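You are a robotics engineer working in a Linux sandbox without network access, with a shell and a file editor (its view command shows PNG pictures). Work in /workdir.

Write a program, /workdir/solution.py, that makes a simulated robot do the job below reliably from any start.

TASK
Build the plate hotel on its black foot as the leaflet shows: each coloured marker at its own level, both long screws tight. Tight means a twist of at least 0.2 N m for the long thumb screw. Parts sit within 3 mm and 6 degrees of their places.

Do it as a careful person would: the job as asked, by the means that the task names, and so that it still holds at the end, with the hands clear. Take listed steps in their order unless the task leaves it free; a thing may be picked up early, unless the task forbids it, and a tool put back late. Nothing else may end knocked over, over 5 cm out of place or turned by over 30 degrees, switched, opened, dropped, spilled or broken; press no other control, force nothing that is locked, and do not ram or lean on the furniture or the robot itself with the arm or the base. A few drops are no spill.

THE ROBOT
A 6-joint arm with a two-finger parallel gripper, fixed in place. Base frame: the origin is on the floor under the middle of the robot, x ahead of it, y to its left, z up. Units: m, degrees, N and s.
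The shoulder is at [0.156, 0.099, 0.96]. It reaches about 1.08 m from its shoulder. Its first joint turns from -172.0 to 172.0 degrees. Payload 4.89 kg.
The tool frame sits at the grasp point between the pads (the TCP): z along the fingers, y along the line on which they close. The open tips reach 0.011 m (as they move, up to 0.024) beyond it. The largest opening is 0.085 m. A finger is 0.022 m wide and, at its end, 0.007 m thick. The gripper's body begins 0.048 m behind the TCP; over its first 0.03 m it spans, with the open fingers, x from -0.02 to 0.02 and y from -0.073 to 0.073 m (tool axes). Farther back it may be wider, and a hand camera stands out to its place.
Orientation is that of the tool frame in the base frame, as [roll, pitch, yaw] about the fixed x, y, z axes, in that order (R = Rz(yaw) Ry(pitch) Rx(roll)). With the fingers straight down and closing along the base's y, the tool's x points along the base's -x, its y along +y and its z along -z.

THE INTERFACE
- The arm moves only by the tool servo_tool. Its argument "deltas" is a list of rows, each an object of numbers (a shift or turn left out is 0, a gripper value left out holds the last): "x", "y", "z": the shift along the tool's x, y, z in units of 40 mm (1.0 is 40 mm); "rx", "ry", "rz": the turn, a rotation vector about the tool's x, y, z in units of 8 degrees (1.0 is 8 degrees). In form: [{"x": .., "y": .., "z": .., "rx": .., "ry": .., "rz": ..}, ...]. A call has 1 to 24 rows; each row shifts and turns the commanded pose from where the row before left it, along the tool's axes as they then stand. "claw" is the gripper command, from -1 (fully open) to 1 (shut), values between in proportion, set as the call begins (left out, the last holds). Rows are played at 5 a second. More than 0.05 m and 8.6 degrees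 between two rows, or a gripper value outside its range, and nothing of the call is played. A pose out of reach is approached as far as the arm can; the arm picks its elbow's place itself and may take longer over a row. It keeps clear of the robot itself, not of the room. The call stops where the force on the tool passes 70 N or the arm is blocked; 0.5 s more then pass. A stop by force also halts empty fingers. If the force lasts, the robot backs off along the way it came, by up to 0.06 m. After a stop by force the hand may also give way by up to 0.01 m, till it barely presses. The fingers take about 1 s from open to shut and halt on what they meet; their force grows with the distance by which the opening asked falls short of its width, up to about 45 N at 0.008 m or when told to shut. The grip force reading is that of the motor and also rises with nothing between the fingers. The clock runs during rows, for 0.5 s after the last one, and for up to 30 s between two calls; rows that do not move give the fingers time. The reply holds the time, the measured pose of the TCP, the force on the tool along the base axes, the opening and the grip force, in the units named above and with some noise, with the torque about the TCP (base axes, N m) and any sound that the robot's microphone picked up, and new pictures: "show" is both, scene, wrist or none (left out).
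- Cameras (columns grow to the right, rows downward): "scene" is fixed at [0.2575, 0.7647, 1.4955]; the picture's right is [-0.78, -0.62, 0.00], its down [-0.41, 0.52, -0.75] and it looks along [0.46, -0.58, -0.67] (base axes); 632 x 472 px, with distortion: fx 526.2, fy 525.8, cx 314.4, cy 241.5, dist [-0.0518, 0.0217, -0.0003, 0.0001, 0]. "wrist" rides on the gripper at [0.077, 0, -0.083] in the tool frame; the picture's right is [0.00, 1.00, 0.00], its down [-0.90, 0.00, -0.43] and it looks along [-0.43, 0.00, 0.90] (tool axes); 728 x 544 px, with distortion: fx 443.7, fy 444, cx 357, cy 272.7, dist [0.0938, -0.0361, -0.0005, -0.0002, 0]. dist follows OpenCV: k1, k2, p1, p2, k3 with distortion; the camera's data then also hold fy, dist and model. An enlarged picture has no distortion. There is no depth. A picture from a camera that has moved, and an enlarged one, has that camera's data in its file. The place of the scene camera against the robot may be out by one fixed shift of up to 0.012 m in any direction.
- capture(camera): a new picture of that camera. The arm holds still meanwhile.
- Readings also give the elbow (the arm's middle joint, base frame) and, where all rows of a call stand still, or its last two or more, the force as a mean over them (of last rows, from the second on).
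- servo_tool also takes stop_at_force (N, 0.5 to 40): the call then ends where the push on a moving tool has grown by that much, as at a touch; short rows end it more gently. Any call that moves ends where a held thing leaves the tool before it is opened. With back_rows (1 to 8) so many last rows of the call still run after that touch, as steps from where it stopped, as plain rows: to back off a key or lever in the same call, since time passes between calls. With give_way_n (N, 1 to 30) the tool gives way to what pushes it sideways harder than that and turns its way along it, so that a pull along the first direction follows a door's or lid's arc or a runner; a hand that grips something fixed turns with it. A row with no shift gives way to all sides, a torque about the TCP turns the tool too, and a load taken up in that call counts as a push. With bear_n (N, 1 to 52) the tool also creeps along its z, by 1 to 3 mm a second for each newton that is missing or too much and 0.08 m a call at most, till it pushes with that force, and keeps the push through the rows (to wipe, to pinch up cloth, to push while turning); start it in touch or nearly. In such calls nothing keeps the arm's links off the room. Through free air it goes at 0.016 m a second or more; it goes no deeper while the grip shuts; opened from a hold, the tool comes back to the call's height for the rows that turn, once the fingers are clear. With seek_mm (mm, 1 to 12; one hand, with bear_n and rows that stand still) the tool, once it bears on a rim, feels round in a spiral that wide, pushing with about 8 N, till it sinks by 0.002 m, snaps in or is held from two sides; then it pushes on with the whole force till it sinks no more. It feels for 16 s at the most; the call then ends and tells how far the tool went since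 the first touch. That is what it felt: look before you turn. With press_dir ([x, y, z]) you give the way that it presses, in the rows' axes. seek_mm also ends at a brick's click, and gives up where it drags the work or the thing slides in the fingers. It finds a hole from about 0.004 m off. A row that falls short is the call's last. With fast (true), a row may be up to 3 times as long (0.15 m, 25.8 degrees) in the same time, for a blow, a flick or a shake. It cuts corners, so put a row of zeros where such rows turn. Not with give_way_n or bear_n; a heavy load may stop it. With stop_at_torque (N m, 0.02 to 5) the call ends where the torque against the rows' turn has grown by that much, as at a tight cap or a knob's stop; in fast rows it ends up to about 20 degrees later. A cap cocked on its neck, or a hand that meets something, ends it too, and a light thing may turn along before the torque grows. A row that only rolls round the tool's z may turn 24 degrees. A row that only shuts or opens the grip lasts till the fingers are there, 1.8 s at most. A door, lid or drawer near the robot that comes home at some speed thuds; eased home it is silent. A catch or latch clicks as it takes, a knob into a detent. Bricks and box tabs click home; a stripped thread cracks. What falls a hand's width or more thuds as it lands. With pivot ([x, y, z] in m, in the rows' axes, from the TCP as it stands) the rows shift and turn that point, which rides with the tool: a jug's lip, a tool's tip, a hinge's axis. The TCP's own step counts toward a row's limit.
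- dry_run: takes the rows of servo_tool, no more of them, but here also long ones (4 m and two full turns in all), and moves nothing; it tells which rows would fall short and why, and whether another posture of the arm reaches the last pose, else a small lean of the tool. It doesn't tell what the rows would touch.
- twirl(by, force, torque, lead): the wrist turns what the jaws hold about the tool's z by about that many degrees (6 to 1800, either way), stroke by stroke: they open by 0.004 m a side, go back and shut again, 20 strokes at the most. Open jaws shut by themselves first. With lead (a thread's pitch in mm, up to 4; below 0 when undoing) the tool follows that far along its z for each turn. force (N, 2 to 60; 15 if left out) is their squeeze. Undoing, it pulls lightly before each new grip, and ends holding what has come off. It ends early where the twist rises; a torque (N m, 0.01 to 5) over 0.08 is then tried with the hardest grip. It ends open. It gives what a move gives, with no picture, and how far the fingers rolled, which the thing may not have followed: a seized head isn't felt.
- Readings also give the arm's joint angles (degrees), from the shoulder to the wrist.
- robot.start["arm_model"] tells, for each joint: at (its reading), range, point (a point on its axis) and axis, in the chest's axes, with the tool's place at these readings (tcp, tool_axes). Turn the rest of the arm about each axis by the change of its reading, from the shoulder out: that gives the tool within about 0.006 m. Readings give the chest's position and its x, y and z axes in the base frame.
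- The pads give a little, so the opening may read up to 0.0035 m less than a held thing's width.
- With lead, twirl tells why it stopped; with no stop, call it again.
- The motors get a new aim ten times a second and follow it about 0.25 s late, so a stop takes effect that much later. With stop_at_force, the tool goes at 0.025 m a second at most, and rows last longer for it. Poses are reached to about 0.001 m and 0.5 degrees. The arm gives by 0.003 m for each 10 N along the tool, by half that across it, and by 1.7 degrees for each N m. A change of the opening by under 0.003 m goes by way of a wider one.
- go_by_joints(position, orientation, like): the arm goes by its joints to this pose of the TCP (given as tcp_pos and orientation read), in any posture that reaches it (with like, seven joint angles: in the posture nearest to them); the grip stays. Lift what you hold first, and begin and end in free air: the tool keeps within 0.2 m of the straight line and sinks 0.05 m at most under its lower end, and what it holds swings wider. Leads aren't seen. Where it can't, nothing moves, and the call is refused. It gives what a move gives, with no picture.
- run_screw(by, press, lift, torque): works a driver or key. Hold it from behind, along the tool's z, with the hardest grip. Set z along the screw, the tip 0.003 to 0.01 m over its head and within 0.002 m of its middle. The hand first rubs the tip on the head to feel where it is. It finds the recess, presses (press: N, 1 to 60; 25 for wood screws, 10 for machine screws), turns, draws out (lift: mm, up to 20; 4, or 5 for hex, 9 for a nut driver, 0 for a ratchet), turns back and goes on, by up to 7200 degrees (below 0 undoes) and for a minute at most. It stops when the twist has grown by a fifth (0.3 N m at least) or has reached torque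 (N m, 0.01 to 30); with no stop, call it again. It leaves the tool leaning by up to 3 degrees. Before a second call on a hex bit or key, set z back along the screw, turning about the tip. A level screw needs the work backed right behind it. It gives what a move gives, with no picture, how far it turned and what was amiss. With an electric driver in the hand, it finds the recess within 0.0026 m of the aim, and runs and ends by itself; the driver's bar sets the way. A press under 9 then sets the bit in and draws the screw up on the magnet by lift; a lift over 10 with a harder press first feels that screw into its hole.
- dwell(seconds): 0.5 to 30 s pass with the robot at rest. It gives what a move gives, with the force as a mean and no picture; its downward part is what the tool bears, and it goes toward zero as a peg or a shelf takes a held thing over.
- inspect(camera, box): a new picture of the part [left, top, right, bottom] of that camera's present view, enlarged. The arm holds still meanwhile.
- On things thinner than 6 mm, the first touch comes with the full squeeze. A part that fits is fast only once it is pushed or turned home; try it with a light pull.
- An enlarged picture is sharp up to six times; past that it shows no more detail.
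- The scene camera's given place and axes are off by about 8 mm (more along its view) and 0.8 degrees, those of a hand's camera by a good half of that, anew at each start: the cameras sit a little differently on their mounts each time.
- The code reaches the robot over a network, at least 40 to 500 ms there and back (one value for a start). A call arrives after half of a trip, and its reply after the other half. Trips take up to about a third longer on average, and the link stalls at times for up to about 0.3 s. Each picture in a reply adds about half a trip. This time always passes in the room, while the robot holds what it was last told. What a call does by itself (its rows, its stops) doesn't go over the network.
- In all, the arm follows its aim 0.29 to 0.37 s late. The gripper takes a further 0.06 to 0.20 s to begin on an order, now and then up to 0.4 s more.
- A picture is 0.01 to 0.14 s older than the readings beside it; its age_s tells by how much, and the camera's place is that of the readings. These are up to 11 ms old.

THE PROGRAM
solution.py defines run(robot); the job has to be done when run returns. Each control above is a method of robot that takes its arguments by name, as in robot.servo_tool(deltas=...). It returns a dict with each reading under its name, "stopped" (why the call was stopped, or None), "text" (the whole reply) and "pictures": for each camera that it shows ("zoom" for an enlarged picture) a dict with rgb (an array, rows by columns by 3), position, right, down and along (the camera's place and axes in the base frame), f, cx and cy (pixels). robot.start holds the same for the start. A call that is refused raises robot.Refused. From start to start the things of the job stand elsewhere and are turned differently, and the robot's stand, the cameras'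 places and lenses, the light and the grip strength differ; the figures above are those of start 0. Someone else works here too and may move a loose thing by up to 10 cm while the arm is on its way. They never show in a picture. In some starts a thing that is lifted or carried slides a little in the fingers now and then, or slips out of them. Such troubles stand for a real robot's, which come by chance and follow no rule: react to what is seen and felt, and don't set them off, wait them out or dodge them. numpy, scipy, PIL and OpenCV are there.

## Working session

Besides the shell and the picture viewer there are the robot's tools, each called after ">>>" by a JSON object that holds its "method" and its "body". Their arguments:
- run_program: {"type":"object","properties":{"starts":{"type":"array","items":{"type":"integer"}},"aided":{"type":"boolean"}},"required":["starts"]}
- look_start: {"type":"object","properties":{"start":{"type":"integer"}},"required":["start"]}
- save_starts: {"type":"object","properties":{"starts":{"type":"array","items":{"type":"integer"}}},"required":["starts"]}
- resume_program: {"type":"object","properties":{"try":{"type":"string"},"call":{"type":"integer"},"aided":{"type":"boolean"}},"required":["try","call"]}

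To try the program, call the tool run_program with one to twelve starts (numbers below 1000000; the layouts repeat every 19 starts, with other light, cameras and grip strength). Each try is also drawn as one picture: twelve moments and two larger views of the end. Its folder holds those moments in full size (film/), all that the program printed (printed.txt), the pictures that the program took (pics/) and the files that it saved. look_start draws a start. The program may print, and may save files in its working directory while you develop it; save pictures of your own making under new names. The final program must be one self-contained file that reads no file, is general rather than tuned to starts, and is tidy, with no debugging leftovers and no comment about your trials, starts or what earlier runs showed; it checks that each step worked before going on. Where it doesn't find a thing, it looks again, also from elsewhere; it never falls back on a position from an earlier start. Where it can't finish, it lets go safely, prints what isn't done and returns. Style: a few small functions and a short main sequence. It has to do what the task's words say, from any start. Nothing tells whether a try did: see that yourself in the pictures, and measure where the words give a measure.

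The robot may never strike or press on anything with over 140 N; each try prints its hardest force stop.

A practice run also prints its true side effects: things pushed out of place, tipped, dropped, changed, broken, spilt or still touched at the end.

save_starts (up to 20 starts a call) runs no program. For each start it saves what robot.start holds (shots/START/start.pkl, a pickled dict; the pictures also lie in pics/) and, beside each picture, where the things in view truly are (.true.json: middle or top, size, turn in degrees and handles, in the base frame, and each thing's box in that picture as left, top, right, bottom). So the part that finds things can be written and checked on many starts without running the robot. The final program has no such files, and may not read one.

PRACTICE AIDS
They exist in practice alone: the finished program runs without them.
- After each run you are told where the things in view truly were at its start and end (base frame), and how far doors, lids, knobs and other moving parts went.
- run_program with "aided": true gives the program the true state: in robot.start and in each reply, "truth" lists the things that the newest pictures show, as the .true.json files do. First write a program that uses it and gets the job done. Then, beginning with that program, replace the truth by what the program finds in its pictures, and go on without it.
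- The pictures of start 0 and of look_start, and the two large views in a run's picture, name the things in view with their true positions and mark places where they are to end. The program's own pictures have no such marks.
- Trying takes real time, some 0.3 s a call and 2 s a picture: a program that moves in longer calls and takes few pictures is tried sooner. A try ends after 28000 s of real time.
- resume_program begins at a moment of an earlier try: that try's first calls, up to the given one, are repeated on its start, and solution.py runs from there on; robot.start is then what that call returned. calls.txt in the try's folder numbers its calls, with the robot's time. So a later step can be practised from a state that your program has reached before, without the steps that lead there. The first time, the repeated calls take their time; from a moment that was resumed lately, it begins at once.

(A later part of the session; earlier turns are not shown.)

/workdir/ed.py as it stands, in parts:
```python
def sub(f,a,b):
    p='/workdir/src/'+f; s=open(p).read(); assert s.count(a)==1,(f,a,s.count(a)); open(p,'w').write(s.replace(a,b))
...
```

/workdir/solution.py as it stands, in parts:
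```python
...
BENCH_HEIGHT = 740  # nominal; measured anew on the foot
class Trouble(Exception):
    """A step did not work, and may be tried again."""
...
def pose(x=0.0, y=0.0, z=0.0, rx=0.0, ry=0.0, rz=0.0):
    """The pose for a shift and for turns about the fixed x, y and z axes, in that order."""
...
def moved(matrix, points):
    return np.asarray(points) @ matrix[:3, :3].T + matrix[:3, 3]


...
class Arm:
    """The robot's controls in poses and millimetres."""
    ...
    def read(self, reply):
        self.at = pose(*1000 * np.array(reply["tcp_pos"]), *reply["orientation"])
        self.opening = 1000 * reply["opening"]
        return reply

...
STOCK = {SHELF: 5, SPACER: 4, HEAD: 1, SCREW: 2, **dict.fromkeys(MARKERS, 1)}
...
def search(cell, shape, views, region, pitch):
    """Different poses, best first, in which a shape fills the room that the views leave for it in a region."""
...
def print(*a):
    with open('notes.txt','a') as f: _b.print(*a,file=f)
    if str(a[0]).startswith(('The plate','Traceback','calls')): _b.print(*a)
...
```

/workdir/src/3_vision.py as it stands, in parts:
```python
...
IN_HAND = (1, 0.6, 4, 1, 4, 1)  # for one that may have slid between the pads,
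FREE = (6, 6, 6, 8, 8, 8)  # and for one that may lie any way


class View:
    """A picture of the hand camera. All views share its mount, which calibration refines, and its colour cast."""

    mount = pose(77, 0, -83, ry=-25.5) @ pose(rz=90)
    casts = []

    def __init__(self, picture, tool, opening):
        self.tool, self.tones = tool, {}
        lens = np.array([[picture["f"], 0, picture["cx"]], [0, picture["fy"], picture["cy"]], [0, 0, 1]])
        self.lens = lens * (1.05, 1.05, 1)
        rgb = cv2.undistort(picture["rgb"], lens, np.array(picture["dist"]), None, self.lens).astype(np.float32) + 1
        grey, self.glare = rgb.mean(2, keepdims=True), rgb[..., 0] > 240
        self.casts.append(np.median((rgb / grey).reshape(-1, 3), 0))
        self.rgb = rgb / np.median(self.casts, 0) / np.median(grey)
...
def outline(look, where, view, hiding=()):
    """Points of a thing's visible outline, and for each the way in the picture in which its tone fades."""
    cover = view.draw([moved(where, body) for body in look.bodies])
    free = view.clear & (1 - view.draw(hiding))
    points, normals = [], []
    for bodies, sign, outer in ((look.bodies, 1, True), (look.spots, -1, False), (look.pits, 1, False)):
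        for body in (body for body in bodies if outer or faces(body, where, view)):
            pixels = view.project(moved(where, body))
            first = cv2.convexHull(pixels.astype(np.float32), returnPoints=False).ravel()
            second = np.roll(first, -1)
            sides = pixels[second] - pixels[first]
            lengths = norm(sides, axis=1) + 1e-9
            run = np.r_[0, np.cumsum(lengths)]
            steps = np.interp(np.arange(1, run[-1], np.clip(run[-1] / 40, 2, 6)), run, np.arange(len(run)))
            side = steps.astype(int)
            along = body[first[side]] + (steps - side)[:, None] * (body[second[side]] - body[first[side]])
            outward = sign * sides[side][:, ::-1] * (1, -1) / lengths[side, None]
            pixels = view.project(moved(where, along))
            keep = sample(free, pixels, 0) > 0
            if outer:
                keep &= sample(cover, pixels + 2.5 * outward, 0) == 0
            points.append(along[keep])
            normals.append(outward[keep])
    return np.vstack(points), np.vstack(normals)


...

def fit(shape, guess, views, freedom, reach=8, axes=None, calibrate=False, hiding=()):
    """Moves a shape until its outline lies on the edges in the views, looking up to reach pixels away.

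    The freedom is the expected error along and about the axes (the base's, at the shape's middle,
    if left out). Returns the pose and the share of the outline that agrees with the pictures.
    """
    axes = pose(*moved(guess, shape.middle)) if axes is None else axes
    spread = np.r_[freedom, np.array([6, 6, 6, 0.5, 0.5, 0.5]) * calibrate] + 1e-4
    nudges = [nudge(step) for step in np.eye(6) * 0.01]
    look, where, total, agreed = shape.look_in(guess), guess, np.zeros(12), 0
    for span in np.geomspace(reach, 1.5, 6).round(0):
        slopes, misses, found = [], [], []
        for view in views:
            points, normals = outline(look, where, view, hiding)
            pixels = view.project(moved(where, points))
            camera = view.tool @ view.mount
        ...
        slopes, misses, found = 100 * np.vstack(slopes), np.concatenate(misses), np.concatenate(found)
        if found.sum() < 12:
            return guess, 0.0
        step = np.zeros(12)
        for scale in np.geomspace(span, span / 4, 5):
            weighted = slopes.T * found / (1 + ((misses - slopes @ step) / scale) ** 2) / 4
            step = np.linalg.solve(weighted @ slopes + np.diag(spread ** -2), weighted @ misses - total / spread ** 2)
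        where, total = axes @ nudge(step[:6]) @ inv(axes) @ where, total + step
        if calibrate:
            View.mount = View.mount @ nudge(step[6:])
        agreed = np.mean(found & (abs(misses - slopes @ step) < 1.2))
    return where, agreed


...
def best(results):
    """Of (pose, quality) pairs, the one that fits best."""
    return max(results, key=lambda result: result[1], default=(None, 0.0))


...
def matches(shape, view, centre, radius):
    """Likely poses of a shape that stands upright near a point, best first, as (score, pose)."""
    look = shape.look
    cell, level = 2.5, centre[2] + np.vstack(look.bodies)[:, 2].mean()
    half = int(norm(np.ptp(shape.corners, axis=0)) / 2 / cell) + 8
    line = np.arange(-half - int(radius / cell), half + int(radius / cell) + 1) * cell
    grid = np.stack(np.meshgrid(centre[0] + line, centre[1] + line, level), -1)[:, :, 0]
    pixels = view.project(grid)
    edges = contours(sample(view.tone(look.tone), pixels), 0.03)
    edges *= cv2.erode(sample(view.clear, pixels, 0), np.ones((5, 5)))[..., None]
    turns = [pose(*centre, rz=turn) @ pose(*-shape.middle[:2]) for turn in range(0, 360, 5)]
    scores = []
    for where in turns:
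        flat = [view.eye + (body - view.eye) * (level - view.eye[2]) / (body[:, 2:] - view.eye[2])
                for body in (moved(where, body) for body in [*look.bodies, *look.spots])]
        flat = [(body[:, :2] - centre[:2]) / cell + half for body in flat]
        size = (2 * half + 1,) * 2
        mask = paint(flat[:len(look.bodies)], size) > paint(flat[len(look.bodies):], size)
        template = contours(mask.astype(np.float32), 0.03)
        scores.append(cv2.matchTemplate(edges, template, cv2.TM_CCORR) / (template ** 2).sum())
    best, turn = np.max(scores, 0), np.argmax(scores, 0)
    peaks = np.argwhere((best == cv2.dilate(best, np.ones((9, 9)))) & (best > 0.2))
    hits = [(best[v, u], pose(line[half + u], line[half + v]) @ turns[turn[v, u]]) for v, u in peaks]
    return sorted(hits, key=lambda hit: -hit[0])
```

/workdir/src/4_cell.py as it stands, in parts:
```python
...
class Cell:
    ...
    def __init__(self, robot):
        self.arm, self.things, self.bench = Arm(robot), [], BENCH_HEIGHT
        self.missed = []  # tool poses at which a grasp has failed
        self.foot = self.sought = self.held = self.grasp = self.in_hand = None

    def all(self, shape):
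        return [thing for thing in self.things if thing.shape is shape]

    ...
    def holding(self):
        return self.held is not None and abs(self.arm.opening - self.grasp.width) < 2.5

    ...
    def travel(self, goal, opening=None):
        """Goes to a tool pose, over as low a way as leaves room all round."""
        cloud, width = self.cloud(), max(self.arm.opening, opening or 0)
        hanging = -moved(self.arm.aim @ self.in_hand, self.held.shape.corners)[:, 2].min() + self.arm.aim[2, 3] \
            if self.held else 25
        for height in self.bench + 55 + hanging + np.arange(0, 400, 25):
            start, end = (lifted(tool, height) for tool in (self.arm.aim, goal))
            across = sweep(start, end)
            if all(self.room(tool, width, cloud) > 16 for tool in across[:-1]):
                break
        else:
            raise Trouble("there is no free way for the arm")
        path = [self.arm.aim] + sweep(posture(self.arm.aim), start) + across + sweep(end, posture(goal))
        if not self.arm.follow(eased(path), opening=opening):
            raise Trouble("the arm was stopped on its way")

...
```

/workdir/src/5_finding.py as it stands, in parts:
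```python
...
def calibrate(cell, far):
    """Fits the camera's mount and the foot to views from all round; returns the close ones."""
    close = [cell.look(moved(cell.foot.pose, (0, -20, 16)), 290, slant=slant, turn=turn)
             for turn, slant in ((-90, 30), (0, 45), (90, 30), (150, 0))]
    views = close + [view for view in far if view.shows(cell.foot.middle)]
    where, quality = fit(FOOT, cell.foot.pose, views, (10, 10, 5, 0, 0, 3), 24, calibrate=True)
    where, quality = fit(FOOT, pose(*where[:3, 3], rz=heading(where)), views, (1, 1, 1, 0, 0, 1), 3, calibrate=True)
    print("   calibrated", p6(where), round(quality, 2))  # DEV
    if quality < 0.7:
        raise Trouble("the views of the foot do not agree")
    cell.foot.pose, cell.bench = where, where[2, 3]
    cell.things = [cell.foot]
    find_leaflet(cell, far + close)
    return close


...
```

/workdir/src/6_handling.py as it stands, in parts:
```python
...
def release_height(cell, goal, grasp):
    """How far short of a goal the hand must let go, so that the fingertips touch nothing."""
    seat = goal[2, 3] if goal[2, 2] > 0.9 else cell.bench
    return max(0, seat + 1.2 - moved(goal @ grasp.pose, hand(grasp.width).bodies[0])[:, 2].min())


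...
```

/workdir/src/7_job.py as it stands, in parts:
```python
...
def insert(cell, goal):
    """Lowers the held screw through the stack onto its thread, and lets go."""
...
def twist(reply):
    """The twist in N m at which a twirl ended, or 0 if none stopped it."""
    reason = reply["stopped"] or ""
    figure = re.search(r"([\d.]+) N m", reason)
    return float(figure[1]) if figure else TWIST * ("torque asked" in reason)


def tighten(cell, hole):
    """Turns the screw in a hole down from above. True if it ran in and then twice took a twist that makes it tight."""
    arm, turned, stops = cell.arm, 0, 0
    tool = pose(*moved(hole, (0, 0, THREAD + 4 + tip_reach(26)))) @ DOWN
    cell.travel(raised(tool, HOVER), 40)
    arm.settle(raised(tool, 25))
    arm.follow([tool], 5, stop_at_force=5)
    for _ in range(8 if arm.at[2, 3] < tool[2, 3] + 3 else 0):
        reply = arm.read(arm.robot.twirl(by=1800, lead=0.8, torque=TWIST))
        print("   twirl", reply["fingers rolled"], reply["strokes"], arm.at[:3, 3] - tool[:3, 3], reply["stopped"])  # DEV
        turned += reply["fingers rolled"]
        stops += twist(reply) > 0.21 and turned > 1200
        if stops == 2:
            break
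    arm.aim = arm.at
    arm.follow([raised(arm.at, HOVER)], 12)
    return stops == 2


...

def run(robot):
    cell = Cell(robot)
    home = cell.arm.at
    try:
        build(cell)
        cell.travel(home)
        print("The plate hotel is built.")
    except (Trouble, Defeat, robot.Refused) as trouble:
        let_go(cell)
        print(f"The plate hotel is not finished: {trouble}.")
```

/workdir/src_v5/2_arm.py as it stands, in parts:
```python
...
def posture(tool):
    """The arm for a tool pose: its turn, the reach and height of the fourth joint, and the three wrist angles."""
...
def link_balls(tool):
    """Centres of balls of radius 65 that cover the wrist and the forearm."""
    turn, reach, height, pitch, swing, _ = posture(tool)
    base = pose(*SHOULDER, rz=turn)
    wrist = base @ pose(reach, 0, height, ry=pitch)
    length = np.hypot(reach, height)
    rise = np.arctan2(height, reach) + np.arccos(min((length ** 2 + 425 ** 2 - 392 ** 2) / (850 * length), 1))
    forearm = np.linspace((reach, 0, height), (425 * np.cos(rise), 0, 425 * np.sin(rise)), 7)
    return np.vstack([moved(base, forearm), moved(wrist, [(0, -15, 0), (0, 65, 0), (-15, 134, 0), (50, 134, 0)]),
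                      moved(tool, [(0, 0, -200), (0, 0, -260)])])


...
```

View /workdir/v/m.png

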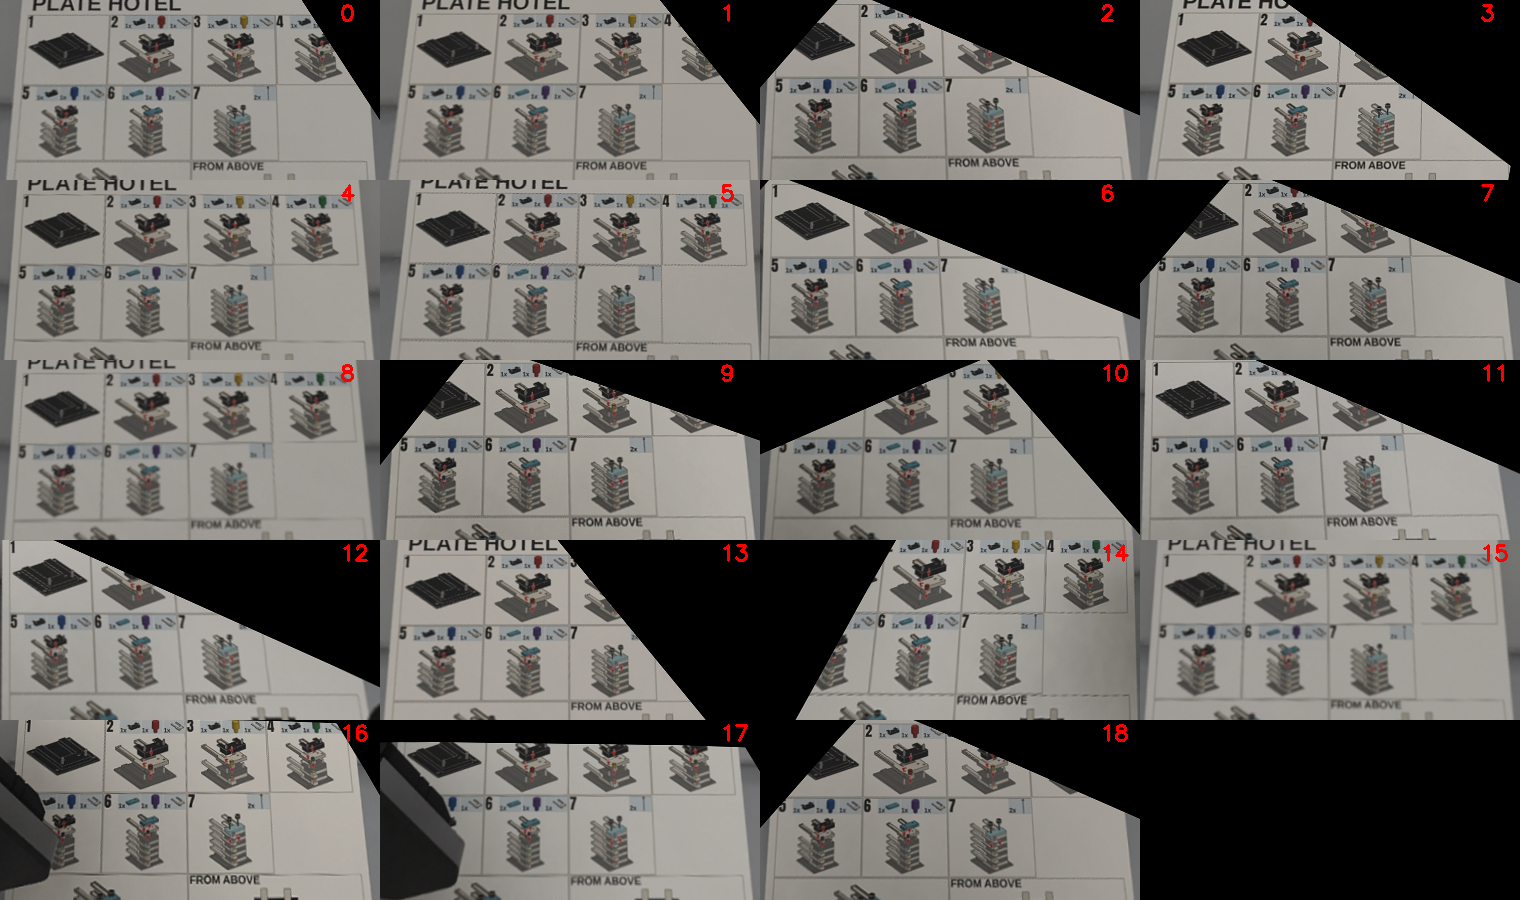

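```bash
cd /workdir; cp -r src src_v6; cat > /tmp/e.py <<'EOF'
import sys; sys.path.insert(0,'/workdir')
from ed import *
# fresh camera state for every run
sub('3_vision.py','''FREE = (6, 6, 6, 8, 8, 8)  # and for one that may lie any way
''','''FREE = (6, 6, 6, 8, 8, 8)  # and for one that may lie any way
MOUNT = pose(77, 0, -83, ry=-25.5) @ pose(rz=90)  # the hand camera's nominal place on the tool
''')
sub('3_vision.py','''    mount = pose(77, 0, -83, ry=-25.5) @ pose(rz=90)
    casts = []
''','''    mount, casts = MOUNT, []
''')
sub('4_cell.py','''        self.arm, self.things, self.bench = Arm(robot), [], BENCH_HEIGHT
''','''        View.mount, View.casts = MOUNT, []
        self.arm, self.things, self.bench = Arm(robot), [], BENCH_HEIGHT
''')
sub('3_vision.py','''    best, turn = np.max(scores, 0), np.argmax(scores, 0)
    peaks = np.argwhere((best == cv2.dilate(best, np.ones((9, 9)))) & (best > 0.2))
    hits = [(best[v, u], pose(''','''    top, turn = np.max(scores, 0), np.argmax(scores, 0)
    peaks = np.argwhere((top == cv2.dilate(top, np.ones((9, 9)))) & (top > 0.2))
    hits = [(top[v, u], pose(''')
# clearer reports
sub('4_cell.py','''            raise Trouble("the arm was stopped on its way")''','''            slipped = self.held and not self.holding()
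            raise Trouble(f"the {self.held.shape.name} has left the fingers" if slipped else "the arm was stopped")''')
sub('4_cell.py','''        hanging = -moved(self.arm.aim @ self.in_hand, self.held.shape.corners)[:, 2].min() + self.arm.aim[2, 3] \\
            if self.held else 25
''','''        hanging = 25
        if self.held:
            hanging = self.arm.aim[2, 3] - moved(self.arm.aim @ self.in_hand, self.held.shape.corners)[:, 2].min()
''')
sub('7_job.py','''        if stops == 2:
            break
''','''        if stops == 2:
            print(f"A screw is tight at {twist(reply):.2f} N m, after {turned / 360:.1f} turns.")
            break
''')
sub('7_job.py','''def run(robot):''','''def not_built_in(cell):
    """The names of the parts that the hotel still lacks."""
    return [shape.name for shape, count in STOCK.items()
            for _ in range(count - sum(thing.placed for thing in cell.all(shape)))]


def run(robot):''')
sub('7_job.py','''        print(f"The plate hotel is not finished: {trouble}.")''','''        print(f"The plate hotel is not finished: {trouble}. Not built in: {', '.join(not_built_in(cell)) or 'none'}.")''')
EOF
python3 /tmp/e.py
cat > final.sh <<'EOF'
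#!/bin/bash
cd /workdir; cat src/[0-9]_*.py | grep -v '# DEV$' > solution.py
EOF
chmod +x final.sh; ./final.sh; python3 - <<'EOF'
import ast,re,collections,builtins
s=open('/workdir/solution.py').read(); t=ast.parse(s)
print(len(s.splitlines()),'lines; long:',[i+1 for i,l in enumerate(s.splitlines()) if len(l)>120],'trailing',[i+1 for i,l in enumerate(s.splitlines()) if l!=l.rstrip()])
loads=collections.Counter(n.id for n in ast.walk(t) if isinstance(n,ast.Name) and isinstance(n.ctx,ast.Load))
attrs=collections.Counter(n.attr for n in ast.walk(t) if isinstance(n,ast.Attribute) and isinstance(n.ctx,ast.Load))
top=set()
for n in t.body:
    if isinstance(n,(ast.FunctionDef,ast.ClassDef)): top.add(n.name)
    elif isinstance(n,ast.Assign): top|={x.id for tt in n.targets for x in ast.walk(tt) if isinstance(x,ast.Name)}
    elif isinstance(n,(ast.Import,ast.ImportFrom)): top|={a.asname or a.name for a in n.names}
print('unused top',[n for n in top if not loads[n]])
for c in t.body:
    if isinstance(c,ast.ClassDef): print(c.name,'unused methods',[f.name for f in c.body if isinstance(f,ast.FunctionDef) and not attrs[f.name] and not f.name.startswith('__')])
for f in ast.walk(t):
    if isinstance(f,ast.FunctionDef):
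        st={n.id for n in ast.walk(f) if isinstance(n,ast.Name) and isinstance(n.ctx,ast.Store)}|{a.arg for g in ast.walk(f) if isinstance(g,(ast.FunctionDef,ast.Lambda)) for a in g.args.args+([g.args.vararg] if g.args.vararg else [])+([g.args.kwarg] if g.args.kwarg else [])}|{g.name for g in ast.walk(f) if isinstance(g,(ast.FunctionDef,ast.ExceptHandler)) and g is not f and g.name}
        ld={n.id for n in ast.walk(f) if isinstance(n,ast.Name) and isinstance(n.ctx,ast.Load)}
        if st-ld-{'_'}: print('unused in',f.name,st-ld-{'_'})
        if ld-st-top-set(dir(builtins)): print('undefined in',f.name,ld-st-top-set(dir(builtins)))
        if st&top: print('shadows in',f.name,st&top)
        if f.end_lineno-f.lineno>30: print('long',f.name,f.end_lineno-f.lineno)
print([l for l in s.splitlines() if re.search(r'DEV|open\(|pickle|truth|LOG|trial|\bstart \d',l)])
print([ (i+1) for i,l in enumerate(s.splitlines()) if l.startswith('# -----') and s.splitlines()[i-2:i]!=['','']])
EOF
```

```text
1435 lines; long: [] trailing []
unused top []
Trouble unused methods []
Defeat unused methods []
Shape unused methods []
Arm unused methods []
View unused methods []
Thing unused methods []
Cell unused methods []
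unused in link_balls {'swing'}
shadows in outline {'run'}
shadows in fit {'calibrate'}
long fit 33
long search 32
shadows in release_height {'seat'}
undefined in scores {'views', 'low', 'probes', 'pitch', 'field'}
undefined in room {'thing', 'cloud', 'cell'}
['            trials = [axes @ n @ inv(axes) @ where for n in nudges]', '            trials += [camera @ inv(n) @ inv(camera) @ where for n in nudges]', '            slopes.append(np.stack([((view.project(moved(t, points)) - pixels) * normals).sum(1) for t in trials], 1))']
[241]
```

```bash
cd /workdir; cat > /tmp/e.py <<'EOF'
import sys; sys.path.insert(0,'/workdir')
from ed import *
sub('2_arm.py','    turn, reach, height, pitch, swing, _ = posture(tool)\n    base','    turn, reach, height, pitch, _, _ = posture(tool)\n    base')
sub('3_vision.py','''            run = np.r_[0, np.cumsum(lengths)]
            steps = np.interp(np.arange(1, run[-1], np.clip(run[-1] / 40, 2, 6)), run, np.arange(len(run)))''','''            arc = np.r_[0, np.cumsum(lengths)]
            steps = np.interp(np.arange(1, arc[-1], np.clip(arc[-1] / 40, 2, 6)), arc, np.arange(len(arc)))''')
sub('3_vision.py','axes=None, calibrate=False, hiding','axes=None, with_mount=False, hiding')
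sub('3_vision.py','''if left out). Returns the pose and the share of the outline that agrees with the pictures.''','''if left out). If asked, the camera's mount is refined too. Returns the pose and the share of
    the outline that agrees with the pictures.''')
sub('3_vision.py','* calibrate] + 1e-4','* with_mount] + 1e-4')
sub('3_vision.py','        if calibrate:','        if with_mount:')
s=open('/workdir/src/3_vision.py').read().replace('trials','varied'); open('/workdir/src/3_vision.py','w').write(s)
s=open('/workdir/src/5_finding.py').read().replace('calibrate=True','with_mount=True'); open('/workdir/src/5_finding.py','w').write(s)
sub('6_handling.py','''    seat = goal[2, 3] if goal[2, 2] > 0.9 else cell.bench
    return max(0, seat + 1.2''','''    ground = goal[2, 3] if goal[2, 2] > 0.9 else cell.bench
    return max(0, ground + 1.2''')
open('/workdir/src/1_shapes.py','a').write('\n\n')
EOF
python3 /tmp/e.py; ./final.sh; grep -n "calibrate" solution.py; awk 'length>120{print FNR}' solution.py; sed -n 228,246p solution.py; tail -42 solution.py; OMP_NUM_THREADS=1 python3 t22.py /tmp/s1.pkl 029_start258 | tail -1; python3 -c "import solution"; md5sum solution.py
```

```text
743:def calibrate(cell, far):
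1404:    close = calibrate(cell, first + far)
          for grasp in grasps([(0, 0, 24), (30, 5, 29.5), (45, 5, 32)], 8, range(0, 360, 30), 5, pose(x, -9))]
RAISING = grasps([(35, -3, 4.7), (45, -2.2, 4.7)], 15)  # these turn a lying marker upright
TIPPING = grasps([(125, 3, 4.6)], 15)  # and these lay one down that stands on its head
SHIFTING = grasps([(90, 4.5, 13), (90, 4.5, 7.5), (90, 4.5, 0), (90, 2.5, 7.5), (90, 1, 7.5), (65, 1.2, 7.5),
                   (115, 1.2, 7.5), (180, 0, 12), (160, 0, 9)], 15) + grasps([(180, 0, -1.5), (160, 0, -5)], 8, cost=4)
ENDWISE = [grasp._replace(pose=grasp.pose @ pose(rz=90)) for grasp in grasps([(90, 4, 2.5), (90, 1, 2.5)], 25, cost=4)]
MARKER_HANDLING = Handling(grasps([(0, 0, 2.5), (20, 0, 6)], 15), RAISING + TIPPING + SHIFTING + ENDWISE,
                           [(pose(z=7.5, ry=90), RAISING)], TIPPING)
BY_KNOB = [grasp for grasp in grasps([(60, 9, 8.5)], 26) + grasps([(60, 4.5, 11)], 26, cost=20) if grasp.pose[2, 0] > 0]
ACROSS_KNOB = grasps([(93, 8, 13.5), (120, 5, 11)], 26)  # for shifting a screw that lies
SCREW_HANDLING = Handling(BY_KNOB, ACROSS_KNOB, [(LYING, BY_KNOB)], [])
HANDLING = {SHELF: block_handling(14, (0, 15, 30), BY_ARM), SPACER: block_handling(22, (0, 15, 30, 42), BY_PIN),
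            HEAD: block_handling(14, (0, 15, 30)), SCREW: SCREW_HANDLING, **dict.fromkeys(MARKERS, MARKER_HANDLING)}


# ---------------------------------------------------------------- the arm

SHOULDER = np.array([60.0, 0.0, 960.0])
STRETCH = 806  # from the shoulder to the fourth joint, with the elbow still a little bent
def get_bearings(cell):
    """Calibrates the camera on the foot and finds all things."""
    first, far = find_foot(cell), []
    for shift, slant in VANTAGES:
        if missing(cell, STAND):
            far += overview(cell, shift, slant)
            find_stand(cell, first + far, ROUGH)
    close = calibrate(cell, first + far)
    for shape in (SHELF, SPACER, HEAD):
        spot(cell, shape, far)
    survey(cell, far, close)


def build(cell):
    get_bearings(cell)
    for level, marker in enumerate(MARKERS):
        shelf = install(cell, SHELF, seat(cell, level))
        install(cell, marker, shelf.pose @ TAB)
        block = install(cell, SPACER if level < 4 else HEAD, seat(cell, level, upper=True))
    for x in (-27, 27):
        hole = block.pose @ pose(x, 7, 14)
        install(cell, SCREW, raised(hole, THREAD))
        if not (tighten(cell, hole) or tighten(cell, hole)):
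            raise Defeat("a screw could not be tightened")


def not_built_in(cell):
    """The names of the parts that the hotel still lacks."""
    return [shape.name for shape, count in STOCK.items()
            for _ in range(count - sum(thing.placed for thing in cell.all(shape)))]


def run(robot):
    cell = Cell(robot)
    home = cell.arm.at
    try:
        build(cell)
        cell.travel(home)
        print("The plate hotel is built.")
    except (Trouble, Defeat, robot.Refused) as trouble:
        let_go(cell)
        print(f"The plate hotel is not finished: {trouble}. Not built in: {', '.join(not_built_in(cell)) or 'none'}.")
   done 19
0d705d2b9d31fc0e44da340d738ab4da  solution.py
```

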